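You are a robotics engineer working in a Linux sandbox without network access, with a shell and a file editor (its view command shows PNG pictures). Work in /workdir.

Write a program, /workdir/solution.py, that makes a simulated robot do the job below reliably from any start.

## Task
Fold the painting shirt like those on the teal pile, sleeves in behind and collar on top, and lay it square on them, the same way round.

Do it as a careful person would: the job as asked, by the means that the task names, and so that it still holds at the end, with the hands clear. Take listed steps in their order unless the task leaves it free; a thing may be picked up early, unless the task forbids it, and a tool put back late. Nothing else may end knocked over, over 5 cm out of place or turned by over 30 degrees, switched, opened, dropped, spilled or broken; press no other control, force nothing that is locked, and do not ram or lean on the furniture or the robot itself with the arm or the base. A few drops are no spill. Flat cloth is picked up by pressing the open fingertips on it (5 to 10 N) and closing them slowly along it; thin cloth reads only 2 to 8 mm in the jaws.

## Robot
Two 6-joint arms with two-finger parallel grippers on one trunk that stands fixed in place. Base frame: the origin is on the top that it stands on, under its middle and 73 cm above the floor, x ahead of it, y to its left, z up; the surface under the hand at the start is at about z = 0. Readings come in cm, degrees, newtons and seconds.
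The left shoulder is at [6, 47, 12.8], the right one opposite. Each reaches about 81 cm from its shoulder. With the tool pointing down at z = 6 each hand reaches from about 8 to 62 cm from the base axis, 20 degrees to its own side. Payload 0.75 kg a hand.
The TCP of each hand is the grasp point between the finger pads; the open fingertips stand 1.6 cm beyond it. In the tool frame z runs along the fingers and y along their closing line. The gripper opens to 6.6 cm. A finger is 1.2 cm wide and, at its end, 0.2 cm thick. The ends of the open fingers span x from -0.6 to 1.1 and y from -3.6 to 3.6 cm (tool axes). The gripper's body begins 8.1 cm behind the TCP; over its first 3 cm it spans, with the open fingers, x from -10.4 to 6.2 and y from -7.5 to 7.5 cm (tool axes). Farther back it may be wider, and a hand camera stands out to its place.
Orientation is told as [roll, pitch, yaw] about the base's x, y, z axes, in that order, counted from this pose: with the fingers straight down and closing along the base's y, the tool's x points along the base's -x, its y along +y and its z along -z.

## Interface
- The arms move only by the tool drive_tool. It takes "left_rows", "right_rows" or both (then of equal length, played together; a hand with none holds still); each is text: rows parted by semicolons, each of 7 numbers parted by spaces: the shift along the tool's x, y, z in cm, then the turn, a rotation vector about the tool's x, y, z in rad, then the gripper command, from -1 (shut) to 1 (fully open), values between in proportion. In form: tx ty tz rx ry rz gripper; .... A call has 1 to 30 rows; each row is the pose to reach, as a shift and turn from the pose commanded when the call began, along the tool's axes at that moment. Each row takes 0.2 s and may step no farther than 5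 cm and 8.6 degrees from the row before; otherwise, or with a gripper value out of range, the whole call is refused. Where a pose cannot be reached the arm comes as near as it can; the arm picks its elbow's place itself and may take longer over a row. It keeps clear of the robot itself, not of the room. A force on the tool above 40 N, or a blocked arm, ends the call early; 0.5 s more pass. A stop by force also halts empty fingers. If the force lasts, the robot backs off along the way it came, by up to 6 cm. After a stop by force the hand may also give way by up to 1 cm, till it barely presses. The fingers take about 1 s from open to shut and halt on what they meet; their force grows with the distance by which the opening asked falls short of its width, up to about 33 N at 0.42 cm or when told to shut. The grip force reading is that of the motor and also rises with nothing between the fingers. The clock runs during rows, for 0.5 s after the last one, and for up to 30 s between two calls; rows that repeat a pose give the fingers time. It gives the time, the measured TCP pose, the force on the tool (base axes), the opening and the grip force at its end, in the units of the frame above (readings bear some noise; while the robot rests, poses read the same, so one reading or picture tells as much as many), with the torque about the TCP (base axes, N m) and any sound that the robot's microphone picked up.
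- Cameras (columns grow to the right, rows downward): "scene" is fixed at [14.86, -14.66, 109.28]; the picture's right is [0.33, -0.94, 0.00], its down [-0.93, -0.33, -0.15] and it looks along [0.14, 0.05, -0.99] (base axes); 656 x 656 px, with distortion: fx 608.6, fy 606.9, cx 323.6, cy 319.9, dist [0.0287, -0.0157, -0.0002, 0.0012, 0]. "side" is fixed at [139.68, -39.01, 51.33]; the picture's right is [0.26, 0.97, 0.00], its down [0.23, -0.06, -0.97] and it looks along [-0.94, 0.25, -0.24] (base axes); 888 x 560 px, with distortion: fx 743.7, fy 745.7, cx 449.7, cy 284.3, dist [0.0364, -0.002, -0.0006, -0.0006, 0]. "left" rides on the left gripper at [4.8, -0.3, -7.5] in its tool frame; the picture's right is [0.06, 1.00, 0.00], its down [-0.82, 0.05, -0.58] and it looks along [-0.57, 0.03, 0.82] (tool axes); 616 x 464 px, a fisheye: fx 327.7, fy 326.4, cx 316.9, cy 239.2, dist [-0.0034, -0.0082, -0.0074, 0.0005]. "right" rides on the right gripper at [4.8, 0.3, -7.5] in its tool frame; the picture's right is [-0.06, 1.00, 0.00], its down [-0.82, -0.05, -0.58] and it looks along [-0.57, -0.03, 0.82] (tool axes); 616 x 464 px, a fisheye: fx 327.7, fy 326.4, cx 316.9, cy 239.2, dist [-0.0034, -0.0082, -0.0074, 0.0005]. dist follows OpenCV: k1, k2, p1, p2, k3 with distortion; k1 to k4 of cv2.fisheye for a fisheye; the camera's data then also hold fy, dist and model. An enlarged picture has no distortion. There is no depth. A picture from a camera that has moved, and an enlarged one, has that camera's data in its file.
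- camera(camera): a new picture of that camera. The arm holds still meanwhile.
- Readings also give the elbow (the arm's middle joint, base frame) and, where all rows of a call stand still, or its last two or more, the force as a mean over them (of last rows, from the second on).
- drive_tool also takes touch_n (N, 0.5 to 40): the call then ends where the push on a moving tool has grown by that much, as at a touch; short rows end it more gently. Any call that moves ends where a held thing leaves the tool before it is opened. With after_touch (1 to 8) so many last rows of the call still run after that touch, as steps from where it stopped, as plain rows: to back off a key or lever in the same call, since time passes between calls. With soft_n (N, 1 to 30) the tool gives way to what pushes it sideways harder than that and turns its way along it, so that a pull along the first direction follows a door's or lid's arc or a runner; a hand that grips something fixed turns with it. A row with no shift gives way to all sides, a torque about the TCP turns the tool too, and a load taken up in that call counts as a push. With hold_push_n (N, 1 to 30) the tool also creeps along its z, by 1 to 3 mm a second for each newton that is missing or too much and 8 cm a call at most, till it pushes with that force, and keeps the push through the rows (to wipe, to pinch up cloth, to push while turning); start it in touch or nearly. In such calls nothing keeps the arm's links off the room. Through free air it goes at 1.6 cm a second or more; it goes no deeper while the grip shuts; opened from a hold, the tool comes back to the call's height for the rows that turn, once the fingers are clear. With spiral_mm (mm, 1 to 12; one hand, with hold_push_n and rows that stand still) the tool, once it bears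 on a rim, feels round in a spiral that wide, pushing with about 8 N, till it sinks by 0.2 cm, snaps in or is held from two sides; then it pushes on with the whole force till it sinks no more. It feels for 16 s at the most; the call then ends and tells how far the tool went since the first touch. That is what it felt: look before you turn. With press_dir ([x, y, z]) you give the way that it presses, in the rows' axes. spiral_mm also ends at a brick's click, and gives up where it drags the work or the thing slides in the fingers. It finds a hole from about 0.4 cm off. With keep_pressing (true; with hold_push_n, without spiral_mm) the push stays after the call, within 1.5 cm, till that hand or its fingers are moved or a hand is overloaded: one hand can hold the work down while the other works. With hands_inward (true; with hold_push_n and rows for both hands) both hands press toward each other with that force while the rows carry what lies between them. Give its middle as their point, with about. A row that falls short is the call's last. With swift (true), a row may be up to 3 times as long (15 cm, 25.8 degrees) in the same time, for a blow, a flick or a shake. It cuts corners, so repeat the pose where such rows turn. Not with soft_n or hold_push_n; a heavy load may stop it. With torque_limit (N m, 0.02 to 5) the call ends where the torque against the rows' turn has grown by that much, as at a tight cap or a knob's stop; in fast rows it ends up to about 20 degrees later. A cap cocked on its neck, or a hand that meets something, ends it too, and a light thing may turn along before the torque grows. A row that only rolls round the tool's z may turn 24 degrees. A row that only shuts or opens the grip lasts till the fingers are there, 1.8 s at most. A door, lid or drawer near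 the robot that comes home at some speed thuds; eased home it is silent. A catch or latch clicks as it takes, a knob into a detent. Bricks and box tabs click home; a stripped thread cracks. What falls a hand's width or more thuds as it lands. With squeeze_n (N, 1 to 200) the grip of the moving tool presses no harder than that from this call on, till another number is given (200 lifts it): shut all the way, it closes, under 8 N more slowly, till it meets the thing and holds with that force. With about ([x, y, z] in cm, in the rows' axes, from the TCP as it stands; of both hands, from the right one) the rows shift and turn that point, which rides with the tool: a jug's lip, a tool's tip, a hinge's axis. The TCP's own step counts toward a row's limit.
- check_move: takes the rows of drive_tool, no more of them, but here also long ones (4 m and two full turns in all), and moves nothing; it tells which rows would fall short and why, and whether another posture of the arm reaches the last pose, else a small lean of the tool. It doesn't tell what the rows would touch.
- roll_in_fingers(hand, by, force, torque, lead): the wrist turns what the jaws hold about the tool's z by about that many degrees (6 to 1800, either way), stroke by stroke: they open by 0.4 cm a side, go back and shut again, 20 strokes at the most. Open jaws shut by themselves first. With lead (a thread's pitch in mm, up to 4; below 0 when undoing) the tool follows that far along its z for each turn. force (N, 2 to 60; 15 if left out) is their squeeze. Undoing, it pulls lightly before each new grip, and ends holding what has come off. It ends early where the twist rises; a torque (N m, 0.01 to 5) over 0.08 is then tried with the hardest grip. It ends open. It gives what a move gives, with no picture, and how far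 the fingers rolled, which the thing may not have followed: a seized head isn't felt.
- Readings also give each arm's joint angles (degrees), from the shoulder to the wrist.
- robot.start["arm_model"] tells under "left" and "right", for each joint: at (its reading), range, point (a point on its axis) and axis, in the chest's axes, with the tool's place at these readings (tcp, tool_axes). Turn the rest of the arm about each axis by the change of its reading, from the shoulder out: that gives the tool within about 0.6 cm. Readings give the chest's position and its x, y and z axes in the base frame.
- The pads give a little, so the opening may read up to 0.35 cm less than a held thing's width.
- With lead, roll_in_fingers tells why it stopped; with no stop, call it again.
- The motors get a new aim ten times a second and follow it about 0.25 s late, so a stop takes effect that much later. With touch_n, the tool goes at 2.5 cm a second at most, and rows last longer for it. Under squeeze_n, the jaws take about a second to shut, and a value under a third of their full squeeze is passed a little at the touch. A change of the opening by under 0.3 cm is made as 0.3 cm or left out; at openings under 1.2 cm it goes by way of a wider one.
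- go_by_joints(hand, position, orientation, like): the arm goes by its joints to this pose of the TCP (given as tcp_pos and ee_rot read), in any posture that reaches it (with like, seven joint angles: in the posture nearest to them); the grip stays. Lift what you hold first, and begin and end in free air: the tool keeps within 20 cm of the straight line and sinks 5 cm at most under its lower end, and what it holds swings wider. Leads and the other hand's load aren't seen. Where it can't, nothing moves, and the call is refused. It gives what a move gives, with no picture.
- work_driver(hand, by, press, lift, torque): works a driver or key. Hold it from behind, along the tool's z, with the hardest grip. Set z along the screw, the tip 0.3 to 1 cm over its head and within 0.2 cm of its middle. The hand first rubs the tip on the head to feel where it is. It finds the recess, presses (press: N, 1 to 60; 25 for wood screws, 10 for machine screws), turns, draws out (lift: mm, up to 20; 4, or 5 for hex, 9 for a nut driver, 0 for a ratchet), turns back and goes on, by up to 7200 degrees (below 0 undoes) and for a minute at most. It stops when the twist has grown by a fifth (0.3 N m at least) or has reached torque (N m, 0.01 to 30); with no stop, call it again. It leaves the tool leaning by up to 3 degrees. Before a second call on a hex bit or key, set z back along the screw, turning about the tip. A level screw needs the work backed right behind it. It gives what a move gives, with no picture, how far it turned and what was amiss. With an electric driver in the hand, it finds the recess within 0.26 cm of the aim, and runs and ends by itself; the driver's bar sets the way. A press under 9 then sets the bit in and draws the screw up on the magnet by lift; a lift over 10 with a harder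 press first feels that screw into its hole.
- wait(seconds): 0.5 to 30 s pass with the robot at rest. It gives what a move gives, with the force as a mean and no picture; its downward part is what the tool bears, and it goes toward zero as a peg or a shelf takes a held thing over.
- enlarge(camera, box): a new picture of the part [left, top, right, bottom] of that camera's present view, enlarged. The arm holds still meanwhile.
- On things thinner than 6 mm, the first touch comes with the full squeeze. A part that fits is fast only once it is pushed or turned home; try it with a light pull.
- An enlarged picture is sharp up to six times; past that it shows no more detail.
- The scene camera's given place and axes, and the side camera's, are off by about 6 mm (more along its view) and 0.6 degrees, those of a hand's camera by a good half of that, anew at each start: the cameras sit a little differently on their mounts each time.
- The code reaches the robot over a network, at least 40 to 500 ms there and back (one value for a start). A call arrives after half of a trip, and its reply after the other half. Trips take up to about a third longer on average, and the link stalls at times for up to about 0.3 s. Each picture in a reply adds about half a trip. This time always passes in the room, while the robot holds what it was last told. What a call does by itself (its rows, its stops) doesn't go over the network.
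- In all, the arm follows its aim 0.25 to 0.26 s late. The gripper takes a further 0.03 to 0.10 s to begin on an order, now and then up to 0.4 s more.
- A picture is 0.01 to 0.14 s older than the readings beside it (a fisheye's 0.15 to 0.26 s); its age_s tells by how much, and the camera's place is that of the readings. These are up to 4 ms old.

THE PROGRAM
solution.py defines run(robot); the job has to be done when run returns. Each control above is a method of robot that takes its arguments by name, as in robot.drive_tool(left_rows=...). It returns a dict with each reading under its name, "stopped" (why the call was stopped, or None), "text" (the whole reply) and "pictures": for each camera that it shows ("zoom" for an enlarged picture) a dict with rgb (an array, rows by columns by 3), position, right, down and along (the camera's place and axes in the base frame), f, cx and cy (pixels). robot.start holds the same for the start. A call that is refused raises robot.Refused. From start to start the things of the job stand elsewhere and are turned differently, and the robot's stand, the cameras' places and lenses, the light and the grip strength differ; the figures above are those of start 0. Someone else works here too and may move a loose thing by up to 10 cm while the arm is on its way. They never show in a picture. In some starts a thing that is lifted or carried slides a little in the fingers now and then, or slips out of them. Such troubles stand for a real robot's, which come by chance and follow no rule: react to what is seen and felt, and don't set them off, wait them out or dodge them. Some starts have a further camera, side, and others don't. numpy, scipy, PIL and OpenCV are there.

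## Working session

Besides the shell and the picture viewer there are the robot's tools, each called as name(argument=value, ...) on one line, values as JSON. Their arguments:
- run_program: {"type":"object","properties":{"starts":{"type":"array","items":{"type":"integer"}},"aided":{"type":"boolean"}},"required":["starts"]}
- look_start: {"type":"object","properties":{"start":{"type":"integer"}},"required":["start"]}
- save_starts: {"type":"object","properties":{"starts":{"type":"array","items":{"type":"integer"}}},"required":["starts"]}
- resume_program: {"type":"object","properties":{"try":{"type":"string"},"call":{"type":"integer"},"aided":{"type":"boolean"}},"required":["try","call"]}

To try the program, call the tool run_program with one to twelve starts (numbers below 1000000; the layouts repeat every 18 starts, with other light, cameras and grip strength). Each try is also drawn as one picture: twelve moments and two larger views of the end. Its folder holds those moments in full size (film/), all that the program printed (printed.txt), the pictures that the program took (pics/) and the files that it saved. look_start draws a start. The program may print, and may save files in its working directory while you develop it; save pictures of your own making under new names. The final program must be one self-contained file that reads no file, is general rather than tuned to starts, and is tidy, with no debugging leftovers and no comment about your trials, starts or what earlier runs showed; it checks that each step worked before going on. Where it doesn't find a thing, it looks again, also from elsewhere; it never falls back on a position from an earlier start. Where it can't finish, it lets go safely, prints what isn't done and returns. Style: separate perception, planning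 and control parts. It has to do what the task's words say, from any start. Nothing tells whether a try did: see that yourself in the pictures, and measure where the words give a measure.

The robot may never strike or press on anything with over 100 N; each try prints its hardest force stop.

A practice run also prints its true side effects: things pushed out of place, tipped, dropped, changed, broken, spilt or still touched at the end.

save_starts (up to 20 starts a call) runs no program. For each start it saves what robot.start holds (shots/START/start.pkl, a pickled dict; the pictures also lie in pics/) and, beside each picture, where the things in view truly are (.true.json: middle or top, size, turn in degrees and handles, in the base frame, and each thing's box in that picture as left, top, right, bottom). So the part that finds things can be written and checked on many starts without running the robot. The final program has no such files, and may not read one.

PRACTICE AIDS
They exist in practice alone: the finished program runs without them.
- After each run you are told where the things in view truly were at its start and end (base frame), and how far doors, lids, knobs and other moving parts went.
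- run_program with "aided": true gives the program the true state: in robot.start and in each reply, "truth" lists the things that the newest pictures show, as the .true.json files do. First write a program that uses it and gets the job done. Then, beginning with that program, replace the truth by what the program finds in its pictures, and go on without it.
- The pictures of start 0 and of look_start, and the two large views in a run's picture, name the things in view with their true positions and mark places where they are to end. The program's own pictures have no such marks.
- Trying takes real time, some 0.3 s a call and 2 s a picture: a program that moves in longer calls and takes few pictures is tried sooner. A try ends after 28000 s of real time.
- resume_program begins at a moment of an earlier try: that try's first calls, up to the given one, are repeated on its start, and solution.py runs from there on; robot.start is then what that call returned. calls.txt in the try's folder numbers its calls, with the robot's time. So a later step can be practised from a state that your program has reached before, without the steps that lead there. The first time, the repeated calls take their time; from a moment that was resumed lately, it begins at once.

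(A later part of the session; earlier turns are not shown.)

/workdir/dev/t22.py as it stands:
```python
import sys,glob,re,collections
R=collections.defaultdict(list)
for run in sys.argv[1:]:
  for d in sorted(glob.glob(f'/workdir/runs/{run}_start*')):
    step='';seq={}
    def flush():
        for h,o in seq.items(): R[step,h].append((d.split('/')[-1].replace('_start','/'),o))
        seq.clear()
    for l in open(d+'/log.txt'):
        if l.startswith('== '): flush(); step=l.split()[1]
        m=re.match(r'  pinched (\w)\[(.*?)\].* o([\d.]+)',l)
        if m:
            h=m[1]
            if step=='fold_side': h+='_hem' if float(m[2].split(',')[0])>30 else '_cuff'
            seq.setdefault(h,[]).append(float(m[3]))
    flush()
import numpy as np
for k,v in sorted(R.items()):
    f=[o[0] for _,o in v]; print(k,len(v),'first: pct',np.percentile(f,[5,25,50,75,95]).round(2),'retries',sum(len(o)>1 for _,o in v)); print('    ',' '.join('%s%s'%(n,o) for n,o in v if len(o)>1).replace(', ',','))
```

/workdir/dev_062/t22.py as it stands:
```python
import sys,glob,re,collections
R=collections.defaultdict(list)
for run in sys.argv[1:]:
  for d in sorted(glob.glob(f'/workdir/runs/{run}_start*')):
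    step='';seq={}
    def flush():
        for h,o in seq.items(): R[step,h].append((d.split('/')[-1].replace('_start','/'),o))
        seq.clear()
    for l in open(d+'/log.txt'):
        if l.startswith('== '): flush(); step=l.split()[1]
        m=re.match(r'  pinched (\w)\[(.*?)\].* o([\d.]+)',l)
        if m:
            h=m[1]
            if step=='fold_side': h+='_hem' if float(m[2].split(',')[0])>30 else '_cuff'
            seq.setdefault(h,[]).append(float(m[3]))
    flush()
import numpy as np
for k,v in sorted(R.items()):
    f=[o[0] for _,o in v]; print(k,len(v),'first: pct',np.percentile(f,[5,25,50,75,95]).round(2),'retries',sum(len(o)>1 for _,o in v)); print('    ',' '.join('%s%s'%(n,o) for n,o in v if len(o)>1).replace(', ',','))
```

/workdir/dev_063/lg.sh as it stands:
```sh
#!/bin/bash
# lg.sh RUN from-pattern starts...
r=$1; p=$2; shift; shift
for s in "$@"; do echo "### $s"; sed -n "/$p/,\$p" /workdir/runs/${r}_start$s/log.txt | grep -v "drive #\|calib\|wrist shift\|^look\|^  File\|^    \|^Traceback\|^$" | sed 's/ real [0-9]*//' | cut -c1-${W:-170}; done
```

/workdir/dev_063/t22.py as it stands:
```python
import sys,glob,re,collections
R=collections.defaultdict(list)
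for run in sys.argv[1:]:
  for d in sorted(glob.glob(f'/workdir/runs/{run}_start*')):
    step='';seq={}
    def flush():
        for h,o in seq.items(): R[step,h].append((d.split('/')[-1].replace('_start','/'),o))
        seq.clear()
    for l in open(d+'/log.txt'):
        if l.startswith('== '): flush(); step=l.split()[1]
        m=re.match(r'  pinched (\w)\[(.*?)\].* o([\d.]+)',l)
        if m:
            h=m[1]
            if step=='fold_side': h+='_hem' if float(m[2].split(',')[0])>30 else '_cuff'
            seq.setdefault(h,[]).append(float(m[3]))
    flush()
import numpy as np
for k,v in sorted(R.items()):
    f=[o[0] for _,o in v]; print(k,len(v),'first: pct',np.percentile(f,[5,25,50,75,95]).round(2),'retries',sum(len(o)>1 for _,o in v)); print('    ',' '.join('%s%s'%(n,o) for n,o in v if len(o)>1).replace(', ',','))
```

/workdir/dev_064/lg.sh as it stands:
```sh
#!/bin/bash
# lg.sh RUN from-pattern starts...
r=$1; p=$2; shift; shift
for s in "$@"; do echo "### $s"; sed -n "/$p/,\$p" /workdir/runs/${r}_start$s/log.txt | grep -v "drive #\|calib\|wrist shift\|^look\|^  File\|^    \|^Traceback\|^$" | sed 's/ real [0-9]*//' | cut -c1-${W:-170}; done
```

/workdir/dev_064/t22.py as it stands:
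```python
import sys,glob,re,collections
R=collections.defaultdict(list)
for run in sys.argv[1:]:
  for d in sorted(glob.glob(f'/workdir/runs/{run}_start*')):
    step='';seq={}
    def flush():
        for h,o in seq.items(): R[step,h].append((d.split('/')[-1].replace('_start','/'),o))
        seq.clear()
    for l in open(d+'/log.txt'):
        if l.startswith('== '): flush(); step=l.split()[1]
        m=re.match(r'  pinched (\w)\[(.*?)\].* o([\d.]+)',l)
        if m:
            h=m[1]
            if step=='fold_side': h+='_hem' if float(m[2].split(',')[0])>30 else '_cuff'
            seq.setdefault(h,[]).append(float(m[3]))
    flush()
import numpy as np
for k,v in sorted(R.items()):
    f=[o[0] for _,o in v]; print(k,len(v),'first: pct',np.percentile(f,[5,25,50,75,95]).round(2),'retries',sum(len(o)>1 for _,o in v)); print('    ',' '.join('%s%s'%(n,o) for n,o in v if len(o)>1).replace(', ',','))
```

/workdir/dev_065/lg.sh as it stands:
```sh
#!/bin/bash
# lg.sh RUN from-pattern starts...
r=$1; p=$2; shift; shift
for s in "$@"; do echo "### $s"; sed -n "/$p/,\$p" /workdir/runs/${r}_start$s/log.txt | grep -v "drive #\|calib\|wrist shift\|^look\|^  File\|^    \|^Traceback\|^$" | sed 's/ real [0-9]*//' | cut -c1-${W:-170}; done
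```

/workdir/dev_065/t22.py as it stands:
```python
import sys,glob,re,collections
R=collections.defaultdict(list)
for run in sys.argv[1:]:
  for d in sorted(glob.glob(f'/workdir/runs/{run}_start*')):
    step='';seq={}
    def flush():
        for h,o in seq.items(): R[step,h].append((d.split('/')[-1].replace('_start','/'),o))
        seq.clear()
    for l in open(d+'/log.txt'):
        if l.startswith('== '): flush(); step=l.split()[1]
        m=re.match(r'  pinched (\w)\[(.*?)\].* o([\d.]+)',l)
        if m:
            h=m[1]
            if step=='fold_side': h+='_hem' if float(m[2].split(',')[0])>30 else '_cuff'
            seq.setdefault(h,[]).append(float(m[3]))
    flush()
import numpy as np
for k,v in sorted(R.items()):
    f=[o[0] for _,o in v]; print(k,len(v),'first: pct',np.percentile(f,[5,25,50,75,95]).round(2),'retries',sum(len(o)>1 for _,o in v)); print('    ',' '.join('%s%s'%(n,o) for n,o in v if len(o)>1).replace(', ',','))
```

```bash
cd /workdir; python3 dev/lays.py 065 | cut -c1-900; grep -h "^FINAL" runs/065_start*/log.txt | cut -c1-330 | sed 's/REL //; s/hem.*neck/neck/'; B=20,56,-16,22 S=1.1 C=5 python3 dev/b.py 065 laid 0
```

```text
065 79 D L(7.5,17) [12.2 1.2 1.6 0.7 0.0] S [2.5 0.6 0.6 1.3 0.0] L(17,17) [2.3 0.5 2.0 1.9 0.0] L(17,17) [0.0 0.5 0.2 0.1 0.0] F S F S H T K P R OK END #259 real 2292
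065 80 D L(13,17) [8.9 0.6 1.3 1.4 0.0] L(17,16.5) [0.0 0.6 0.2 0.2 0.0] F S F S H T K P R OK END #236 real 2033
065 81 D L(14,17) [0.8 0.6 0.8 0.5 0.0] F S F S H T K P R OK END #238 real 1918
065 82 D D L(13.5,17) [0.1 0.6 0.6 1.1 0.0] L(17,15.5) [0.4 0.8 0.4 0.5 0.0] F S F S H T <the folded shirt isn't neat (fold)> X L(8.5,8.5) [7.5 1.3 2.3 1.3 0.0] S [6.9 1.3 2.3 1.2 0.0] B [5.9 1.0 2.5 4.5 0.0] S [3.1 1.1 2.4 1.5 0.0] L(17,11.5) [0.9 1.1 1.4 0.1 0.0] S [1.3 1.1 1.2 0.1 0.0] L(17,13.5) [0.9 1.1 1.1 0.1 0.0] S [1.3 1.1 1.1 0.1 0.0] L(16,14.5) [0.2 1.0 1.0 0.2 0.0] F S F S H T K <PRINT EXC KeyboardInterrupt()> END #453 real 3500
065 83 D L(7.5,17) [11.1 0.5 4.5 2.5 0.0] L(17,17) [0.1 0.7 0.8 1.9 0.0] L(17,17) [0.1 0.6 0.3 1.2 0.0] L(17,17) [0.0 0.7 0.2 1.1 0.0] L(17,16) [0.0 0.6 0.2 0.0 0.0] F S F S H T K P <the jaws took too little cloth> X R OK END #347 real 2809
065 84 D L(13.5,17) [0.6 0.8 1.1 2.0 0.0] L(15.5,17) [0.0 0.7 0.3 0.1 0.0] F S F S H T K P R OK END #242 real 2096
065 85 D L(7.5,17) [4.8 0.7 1.8 1.6 0.0] L(16.5,17) [0.1 0.8 0.6 0.3 0.0] F S F S H <the jaws took too little cloth> X H <the jaws took too little cloth> X H <the jaws took too little cloth> X <the jaws don't hold the cloth> X [37.5 1.7 2.7 1.9 0.0] L(8,9) <stopped in row 3 (left hand): the force on the tool passed i> X D D <the left hand can't reach [ 16.  -22.2   0. ]> X <the left hand can't reach [ 15.9 -22.3   0. ]> X M D D L(17,9.5) D D D D D [20.2 1.5 4.4 2.9 0.0] <the right hand can't reach [14.8 16.3  0. ]> X [20.2 1.5 4.4 2.9 0.0] <the right hand can't reach [14.8 16.3  0. ]> X [20.1 1.6 4.3 2.8 0.0] M D D D D D D D D D <PRINT EXC KeyboardInterrupt()> END #529 real 3504
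065 86 D L(7.5,17) [9.4 0.9 3.0 2.6 0.0] S [2.6 0.9 1.9 4.2 0.0] B [3.4 0.6 2.4 3.1 0.0] L(17,17) [0.1 0.7 0.6 0.1 0.0] F S F S H T K P R OK END #262 real 2137
065 87 D L(14,17) [0.1 0.6 0.4 0.6 0.0] F S F S H T K P R OK END #211 real 1818
065 88 D L(13,17) [0.0 0.6 1.5 1.1 0.0] L(17,16.5) [0.1 0.9 0.3 0.1 0.0] F S F S H T K P R OK END #236 real 1898
065 89 D L(7.5,17) <stopped in row 10 (right hand): the held thing left the tool> X D D [2.1 1.1 4.7 0.7 0.0] L(13.5,16) [0.8 1.0 1.8 1.1 0.0] L(16,17) [0.7 0.9 0.9 1.4 0.0] L(17,17) [0.0 0.9 0.9 0.9 0.0] F S F S H T K P R OK END #310 real 2390
065 90 D L(16.5,17) [2.5 0.7 0.7 1.6 0.0] L(17,17) [0.0 0.8 0.5 0.1 0.0] F S F S H T K P R OK END #250 real 1934
FINAL mid[0.8,0.4] neck[-10.3,1.4] top8.1 CORN[[10.3,9.9],[-9.5,9.6],[-9.2,-8.0],[11.1,-8.2]] [33.1,35.2,-2.7] home [32.5,35.6,-6.7]
FINAL mid[1.2,0.1] neck[-10.1,0.8] top7.5 CORN[[11.2,-9.0],[10.8,9.3],[-8.6,9.0],[-8.5,-10.1]] [38.3,40.2,5.9] home [38.4,40.5,4.9]
FINAL mid[0.8,-0.6] neck[-11.0,0.1] top8.1 CORN[[10.6,8.6],[-9.5,8.0],[-9.6,-9.1],[10.4,-9.6]] [37.6,51.4,-21.6] home [38.4,50.8,-22.6]
FINAL mid[0.0,0.1] neck[-11.6,-0.1] top7.9 CORN[[10.4,-8.7],[10.0,9.0],[-10.3,9.3],[-10.0,-8.5]] [34.2,37.3,5.6] home [31.8,38.7,21.6]
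FINAL mid[0.3,0.5] neck[-11.0,0.0] top8.0 CORN[[9.8,10.0],[-9.4,9.7],[-9.7,-8.4],[10.2,-9.1]] [33.6,43.3,-18.3] home [33.7,42.9,-23.3]
FINAL mid[-0.2,-0.5] neck[-10.1,-0.6] top7.9 CORN[[10.0,-8.7],[9.0,8.5],[-12.5,8.0],[-11.0,-9.5]] [35.8,37.7,14.9] home [35.2,39.0,14.9]
FINAL mid[-0.5,0.1] neck[-11.1,-1.1] top7.4 CORN[[8.6,9.9],[-10.1,9.6],[-8.1,-10.3],[10.4,-8.5]] [33.6,38.8,-19.5] home [33.9,38.2,-20.5]
FINAL mid[0.6,-0.4] neck[-10.6,-0.4] top7.8 CORN[[10.6,-9.2],[10.1,8.9],[-9.9,8.9],[-8.7,-10.0]] [33.6,38.8,5.8] home [31.4,40.1,4.8]
FINAL mid[0.0,0.0] neck[-12.0,-0.4] top7.3 CORN[[10.9,-8.5],[9.2,10.3],[-11.4,8.2],[-8.9,-11.1]] [35.3,46.0,1.0] home [35.6,46.0,0.0]
FINAL mid[0.1,-0.0] neck[-11.2,-1.6] top7.8 CORN[[10.0,-9.1],[9.5,9.8],[-10.8,8.5],[-9.4,-9.8]] [33.7,46.8,16.3] home [33.8,47.1,15.3]
```

View /workdir/dev/m1.png

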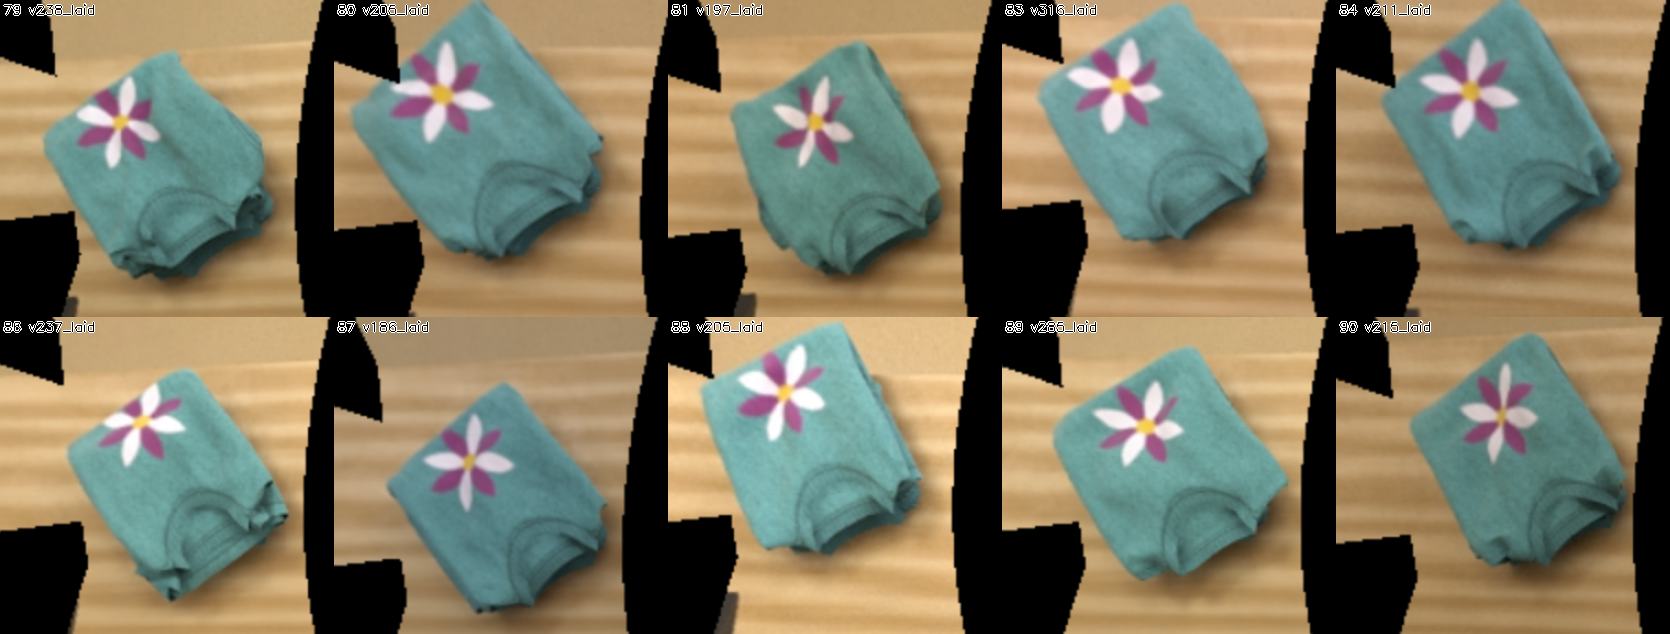

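```bash
cd /workdir; W=220 dev/lg.sh 065 "== fold_in_half" 85 | grep -v "^neck\|^SPREAD" | head -70; ONLY=85 B=0,60,-36,36 S=0.42 C=7 python3 dev/b.py 065 "" 99;  W=220 dev/lg.sh 065 "== fold_in_half" 82 | head -14
```

```text
### 85
== fold_in_half #113 t188
STRIP [6.6,1.6,3.2] width 0.14 bulge 0.17 dent 0.37 length 0.20 [8.1,9.0,9.1,9.3,9.2,9.1,8.8] [8.5,9.0,9.1,9.2,9.3,9.1,8.9]
CHECK the sides aren't folded well width 0.14 bulge 0.17 dent 0.37 length 0.20
  shift [0.25,1.5]
  shift [-0.25,-0.25]
  pinched l[10.1,7.3,0.5] want[10.1,7.5] lean[-16.0,-38.0] o0.00
  pinched r[11.4,-3.9,0.6] want[11.3,-4.2] lean[-14.0,27.0] o0.40
  pinched l[11.2,7.0,0.7] want[11.0,7.1] lean[-10.0,-40.0] o0.00
  pinched l[12.1,6.9,0.8] want[11.9,6.7] lean[-18.0,-37.0] o0.00
PRINT Once more: the jaws took too little cloth
== let_go #138 t222
== fold_in_half #140 t226
STRIP [6.8,1.8,3.1] width 0.11 bulge 0.26 dent 0.44 length 0.03 [8.3,8.8,9.2,9.4,9.3,9.3,8.9] [8.4,8.9,9.0,9.3,9.4,9.2,9.3]
CHECK the sides aren't folded well width 0.11 bulge 0.26 dent 0.44 length 0.03
  shift [0.25,1.25]
  shift [-0.25,-0.5]
  pinched l[10.4,7.1,0.5] want[10.3,7.6] lean[-14.0,-34.0] o0.00
  pinched r[11.7,-3.3,0.5] want[11.8,-3.7] lean[-14.0,27.0] o0.43
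  pinched l[11.2,7.3,0.5] want[11.2,7.2] lean[-8.0,-36.0] o0.18
  pinched l[12.4,6.8,0.7] want[12.2,6.8] lean[-16.0,-33.0] o0.18
PRINT Once more: the jaws took too little cloth
== let_go #165 t260
== fold_in_half #167 t263
STRIP [7.3,2.3,2.6] width 0.00 bulge 0.19 dent 0.85 length -0.20 [7.6,8.9,9.1,9.4,9.4,9.3,9.1] [8.3,8.6,9.1,9.3,9.6,9.1,9.6]
CHECK the sides aren't folded well width 0.00 bulge 0.19 dent 0.85 length -0.20
  shift [0.25,0.75]
  shift [-0.5,-0.5]
  pinched l[11.4,7.3,0.5] want[11.3,7.7] lean[-12.0,-28.0] o0.15
  pinched r[11.5,-2.7,0.6] want[11.6,-3.0] lean[-16.0,31.0] o0.42
  pinched l[12.3,7.4,0.4] want[12.2,7.4] lean[-6.0,-30.0] o0.18
  pinched l[13.1,7.0,0.7] want[13.1,7.0] lean[-15.0,-27.0] o0.18
PRINT Once more: the jaws took too little cloth
== let_go #192 t297
PRINT This attempt has failed: the jaws don't hold the cloth
== let_go #194 t301
== run #196 t304
OPEN body 37.52 sleeves 1.73 collar 2.74 wrinkles 1.90 beyond 0.00
remedies [] {1: 8.0, -1: np.float64(9.0)}
REACHES 8.0 9.0
== lay_out #199 t308
  shift [-0.0,0.25]
  shift [0.25,-0.5]
  pinched l[12.0,5.2,0.2] want[11.9,5.5] lean[-16.0,-10.0] o0.40
  pinched r[13.1,-2.3,1.3] want[12.9,-2.3] lean[-12.0,10.0] o0.24
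PRINT Spreading anew: stopped in row 3 (left hand): the force on the tool passed its limit at 51 N (the readings are from after the stop) (hand on the other arm); the commanded pose is now the measured one
== let_go #212 t326
== seek_collar #217 t334
  shift [-0.25,-0.0]
  pinched l[46.8,11.2,0.2] want[46.8,11.2] lean[0.0,0.0] o0.30
== seek_collar #229 t353
  shift [0.25,-0.5]
  pinched r[41.7,-10.4,0.3] want[41.7,-10.4] lean[0.0,0.0] o0.26
PRINT Spreading anew: the left hand can't reach [ 16.  -22.2   0. ]
== let_go #241 t370
PRINT Spreading anew: the left hand can't reach [ 15.9 -22.3   0. ]
== let_go #243 t371
== reposition #245 t373
  shift [-0.0,-0.75]
  pinched r[18.7,5.9,0.4] want[18.7,5.9] lean[-4.0,4.0] o0.28
== seek_collar #257 t391
== lay_out #257 t391
  shift [-0.25,-0.5]
  shift [0.5,-1.0]
  pinched l[28.4,14.4,0.0] want[28.3,14.5] lean[0.0,0.0] o0.22
  pinched r[23.7,-20.7,0.2] want[23.5,-20.8] lean[0.0,0.0] o0.28
== seek_collar #276 t428
  shift [0.75,0.25]
  pinched l[13.6,17.5,0.1] want[13.6,17.7] lean[-4.0,-2.0] o0.15
  pinched l[13.9,17.1,0.3] want[14.1,16.8] lean[-1.0,-7.0] o0.16
### 82
== fold_in_half #137 t265
STRIP [7.4,1.4,3.1] width 0.18 bulge 0.25 dent 0.45 length -0.60 [9.7,9.7,9.4,9.3,9.2,8.9,8.1] [9.3,9.5,9.6,9.4,9.2,8.8,8.1]
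CHECK the sides aren't folded well width 0.18 bulge 0.25 dent 0.45 length -0.60
  shift [0.5,0.25]
  shift [0.5,-0.0]
  pinched l[11.8,8.4,0.4] want[11.7,8.6] lean[-12.0,-28.0] o0.49
  pinched r[12.6,-4.9,0.3] want[12.5,-5.2] lean[-12.0,23.0] o0.47
DRAWN 2.9 len 40.9 true mid[25.0,2.9,3.9] corners[[45.7,7.0,1.2],[45.6,1.4,1.9],[15.6,6.4,8.4],[16.5,3.8,4.9]] neck[8.1,2.0,10.2] top13.7 open0.47
== turn_packet #162 t312
box [38.8,3.4,-87.9] [19.4,18.0] out 0.6 ['[31.5,45.6,-1.0]', '[32.5,46.0,2.0]']
PACKET [38.8,3.3,-87.9] [19.2,18.0] flower [0.6,0.1] length 1.25 width 0.38 sticking out 0.40 hollow 0.24 fold 1.27 off the middle 0.06 ridges 0.12 creased flower 0.56
CHECK the folded shirt isn't neat length 1.25 width 0.38 sticking out 0.40 hollow 0.24 fold 1.27 off the middle 0.06 ridges 0.12 creased flower 0.56
PRINT This attempt has failed: the folded shirt isn't neat (fold)
```

View /workdir/dev/m1.png

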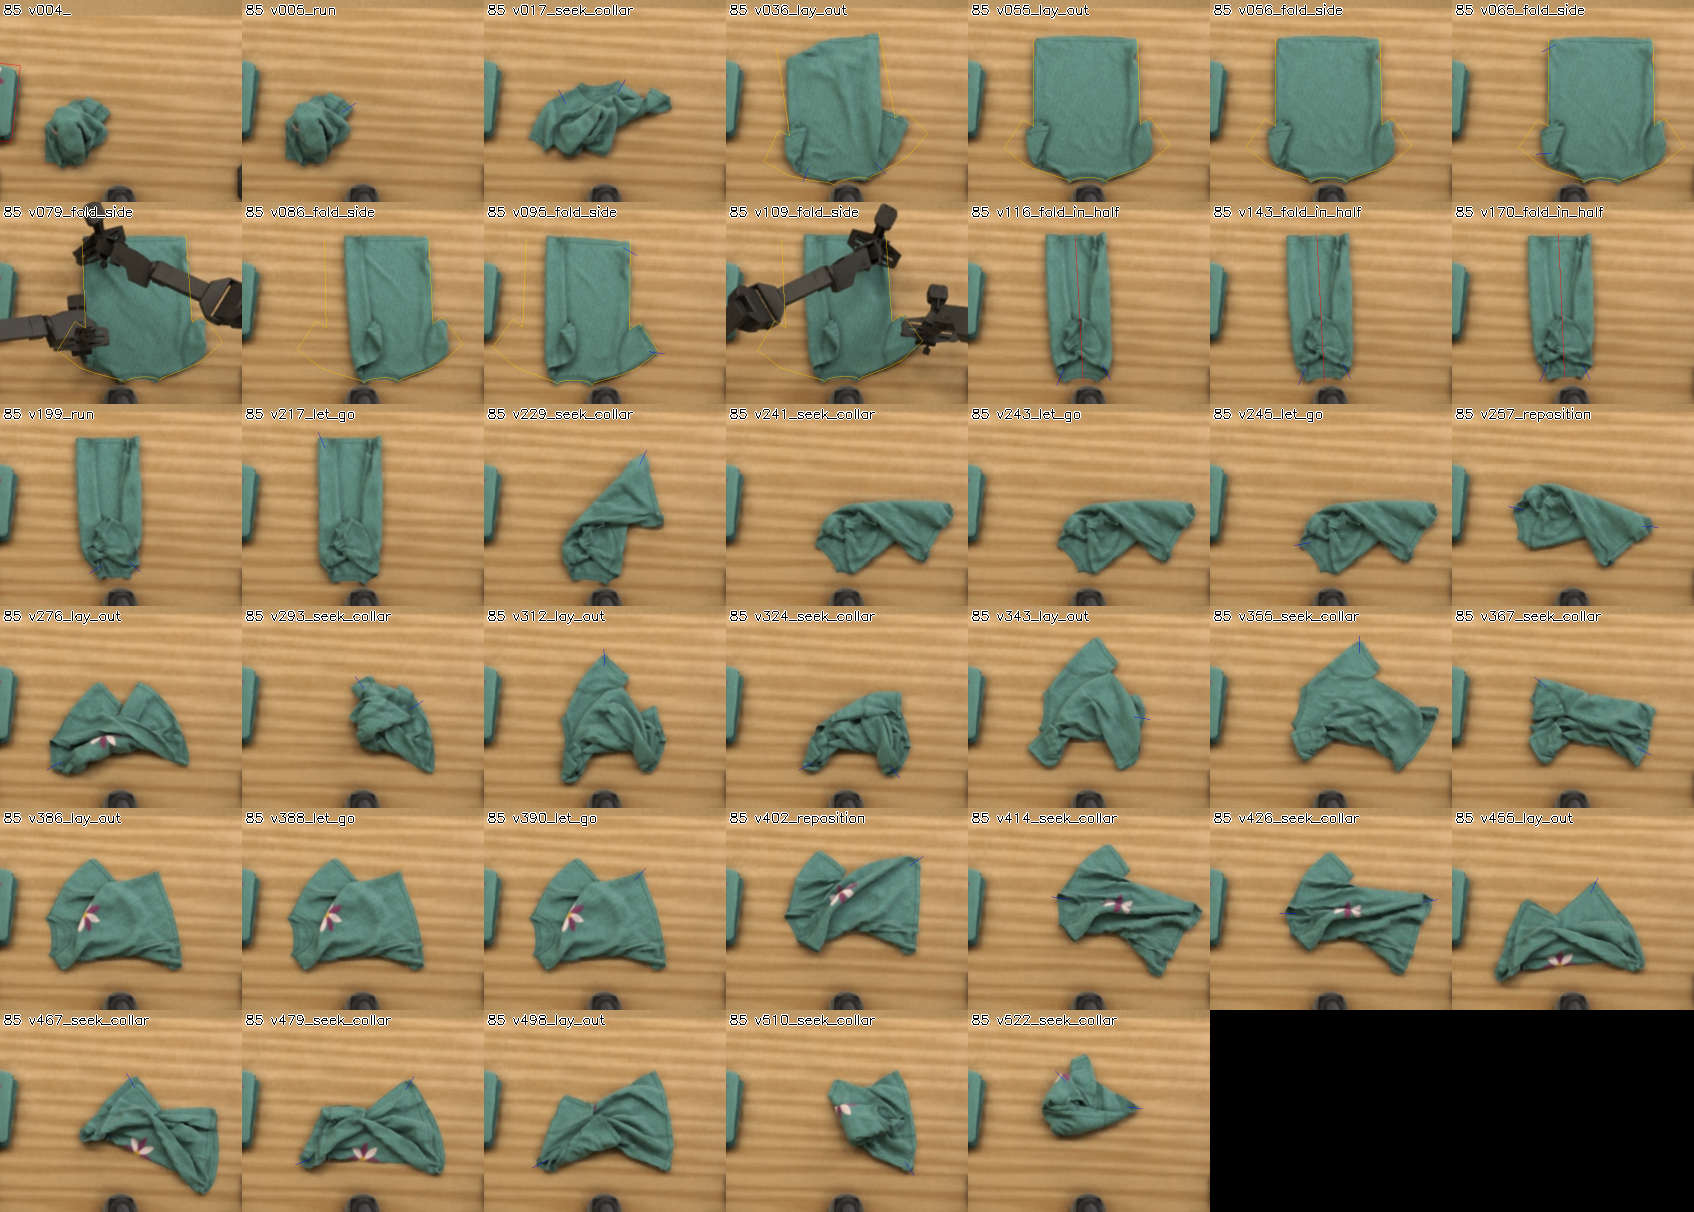

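```bash
cd /workdir; python3 - <<'E'
import cv2,glob,numpy as np
def crop(f,b,k):
    im=cv2.imread(f); H,W=im.shape[:2]; x0,x1,y0,y1=b
    return cv2.resize(im[int(H-(x1+8)*8):int(H-(x0+8)*8),int(W-(y1+50)*8):int(W-(y0+50)*8)],None,fx=k,fy=k)
a=[crop(f,(2,56,-15,19),1.0) for f in sorted(glob.glob('runs/065_start82/v1[3-7]*'))[:5]]
b=[crop(f,(2,24,-11,15),2.0) for f in sorted(glob.glob('runs/065_start85/v*fold_in_half*'))]
c=[cv2.resize(cv2.imread(f),(272,272)) for f in sorted(glob.glob('runs/065_start85/w*fold_in_half*'))]
W=1700
def row(x):
    r=np.hstack(x)[:,:W]; return np.pad(r,((0,0),(0,W-r.shape[1]),(0,0)))
cv2.imwrite('dev/m1.png',np.vstack([row(a),row(b),row(c)]))
E
sed -n '/== fold_in_half #113/,/== let_go #138/p' runs/065_start85/log.txt | grep "drive\|pinched" | cut -c1-170; python3 dev/t22.py 063 064 065
```

```text
    drive #119 t199.2 n5  l tip[7.9,8.6,4.3] err[0.3,0.1,-0.2] F[0.0,-2.0,3.0] o6.60 r tip[9.0,-5.6,4.4] err[0.0,-0.2,-0.1] F[0.0,1.0,3.0] o6.57 
    drive #122 t200.5 n2  l tip[7.6,8.4,2.9] err[0.0,-0.0,-0.1] F[-1.0,-1.0,3.0] o5.20 r tip[9.0,-5.5,2.8] err[-0.0,-0.1,-0.2] F[-0.0,1.0,2.0] o5.17 
    drive #123 t201.2 n1  l tip[7.7,8.5,1.6] err[0.0,0.1,-0.2] F[1.0,-1.0,4.0] o5.20 r tip[9.0,-5.5,1.7] err[-0.0,-0.1,-0.1] F[-0.0,0.0,4.0] o5.17 
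    drive #124 t203.4 n8 8.0 l tip[7.7,8.2,0.5] err[0.0,-0.2,-1.3] F[-1.0,5.0,13.0] o5.19 
    drive #125 t204.8 n4 8.0 l tip[9.6,7.5,0.5] err[-0.5,0.1,-1.3] F[-4.0,7.0,13.0] o0.00 
  pinched l[10.1,7.3,0.5] want[10.1,7.5] lean[-16.0,-38.0] o0.00
    drive #126 t205.8 n2  l tip[8.8,8.0,0.6] err[0.1,-0.0,-0.2] F[4.0,-6.0,-2.0] o2.99 
    drive #127 t207.9 n8 8.0 r tip[9.0,-5.1,0.6] err[0.0,0.2,-1.2] F[0.0,0.0,14.0] o5.14 
    drive #128 t209.3 n4 8.0 r tip[10.9,-4.1,0.6] err[-0.4,-0.0,-1.2] F[-4.0,-8.0,12.0] o0.40 
  pinched r[11.4,-3.9,0.6] want[11.3,-4.2] lean[-14.0,27.0] o0.40
    drive #129 t210.3 n2  l tip[8.7,8.3,2.4] err[0.1,0.2,-0.5] F[3.0,-8.0,-3.0] o5.19 
    drive #130 t211.1 n1  l tip[8.7,8.0,1.3] err[0.3,0.1,-0.5] F[1.0,-0.0,3.0] o5.19 
    drive #131 t213.3 n8 8.0 l tip[8.8,8.0,0.7] err[0.3,0.1,-1.1] F[-0.0,12.0,17.0] o5.22 
    drive #132 t214.7 n4 8.0 l tip[10.8,7.5,0.5] err[-0.0,0.6,-1.3] F[-4.0,6.0,2.0] o0.00 
  pinched l[11.2,7.0,0.7] want[11.0,7.1] lean[-10.0,-40.0] o0.00
    drive #133 t215.8 n2  l tip[9.7,7.6,1.2] err[0.2,0.1,0.4] F[3.0,-6.0,-5.0] o3.01 
    drive #134 t216.7 n2  l tip[9.5,7.6,3.5] err[-0.0,-0.2,0.6] F[0.0,0.0,-5.0] o5.21 
    drive #135 t217.5 n1  l tip[9.5,8.1,2.1] err[0.0,0.3,0.3] F[-1.0,-0.0,4.0] o5.21 
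    drive #136 t219.7 n8 8.0 l tip[9.7,7.8,0.8] err[0.2,0.0,-1.0] F[-0.0,2.0,14.0] o5.17 
    drive #137 t221.0 n4 8.0 l tip[11.7,7.2,0.6] err[-0.2,0.3,-1.2] F[-5.0,7.0,13.0] o0.00 
  pinched l[12.1,6.9,0.8] want[11.9,6.7] lean[-18.0,-37.0] o0.00
    drive #138 t222.0 n2  l tip[10.7,7.6,0.8] err[0.2,0.1,-0.1] F[4.0,-6.0,-2.0] o3.01 
('fold_in_half', 'l') 40 first: pct [0.14 0.4  0.45 0.49 0.55] retries 5
     063/59[0.16,0.33] 065/85[0.0,0.0,0.0] 065/85[0.0,0.18,0.18] 065/85[0.15,0.18,0.18] 065/86[0.18,0.44]
('fold_in_half', 'r') 40 first: pct [0.19 0.4  0.42 0.47 0.54] retries 3
     064/62[0.2,0.43] 065/79[0.0,0.5] 065/86[0.0,0.44]
('fold_side', 'l_cuff') 39 first: pct [0.23 0.27 0.29 0.33 0.4 ] retries 0
     
('fold_side', 'l_hem') 39 first: pct [0.   0.22 0.27 0.32 0.38] retries 4
     064/65[0.0,0.44] 064/70[0.0,0.39] 065/81[0.1,0.0,0.19] 065/83[0.0,0.29]
('fold_side', 'r_cuff') 39 first: pct [0.22 0.25 0.27 0.3  0.32] retries 0
     
('fold_side', 'r_hem') 39 first: pct [0.23 0.27 0.31 0.36 0.44] retries 0
     
('lay_on_pile', 'l') 31 first: pct [0.12 0.34 0.51 0.6  0.66] retries 5
     063/50[0.0,0.72] 063/54[0.25,0.72] 064/67[0.23,0.6] 064/74[0.0,0.63] 065/83[0.23,0.2,0.17]
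('lay_on_pile', 'r') 31 first: pct [0.48 0.57 0.64 0.67 0.72] retries 0
     
('lay_out', 'l') 130 first: pct [0.22 0.26 0.32 0.4  0.48] retries 4
     064/78[0.2,0.34] 065/83[0.2,0.38] 065/85[0.16,0.18,0.24] 065/86[0.18,0.26]
('lay_out', 'r') 130 first: pct [0.23 0.28 0.32 0.39 0.49] retries 1
     065/84[0.19,0.38]
('let_go', 'l') 1 first: pct [0.17 0.17 0.17 0.17 0.17] retries 1
     065/83[0.17,0.38]
('let_go', 'r') 1 first: pct [0.52 0.52 0.52 0.52 0.52] retries 0
     
('reposition', 'l') 2 first: pct [0.26 0.32 0.4  0.47 0.53] retries 0
     
('reposition', 'r') 3 first: pct [0.26 0.27 0.28 0.4  0.49] retries 0
     
('seek_collar', 'l') 21 first: pct [0.19 0.23 0.3  0.38 0.49] retries 1
     065/85[0.15,0.16]
('seek_collar', 'r') 30 first: pct [0.16 0.22 0.29 0.37 0.49] retries 2
     064/67[0.15,0.25] 064/77[0.07,0.2]
('tow', 'r') 41 first: pct [0.34 0.41 0.45 0.56 0.65] retries 0
     
('turn_round', 'l') 1 first: pct [0.1 0.1 0.1 0.1 0.1] retries 1
     064/78[0.1,0.61]
('turn_round', 'r') 1 first: pct [0.34 0.34 0.34 0.34 0.34] retries 0
     
```

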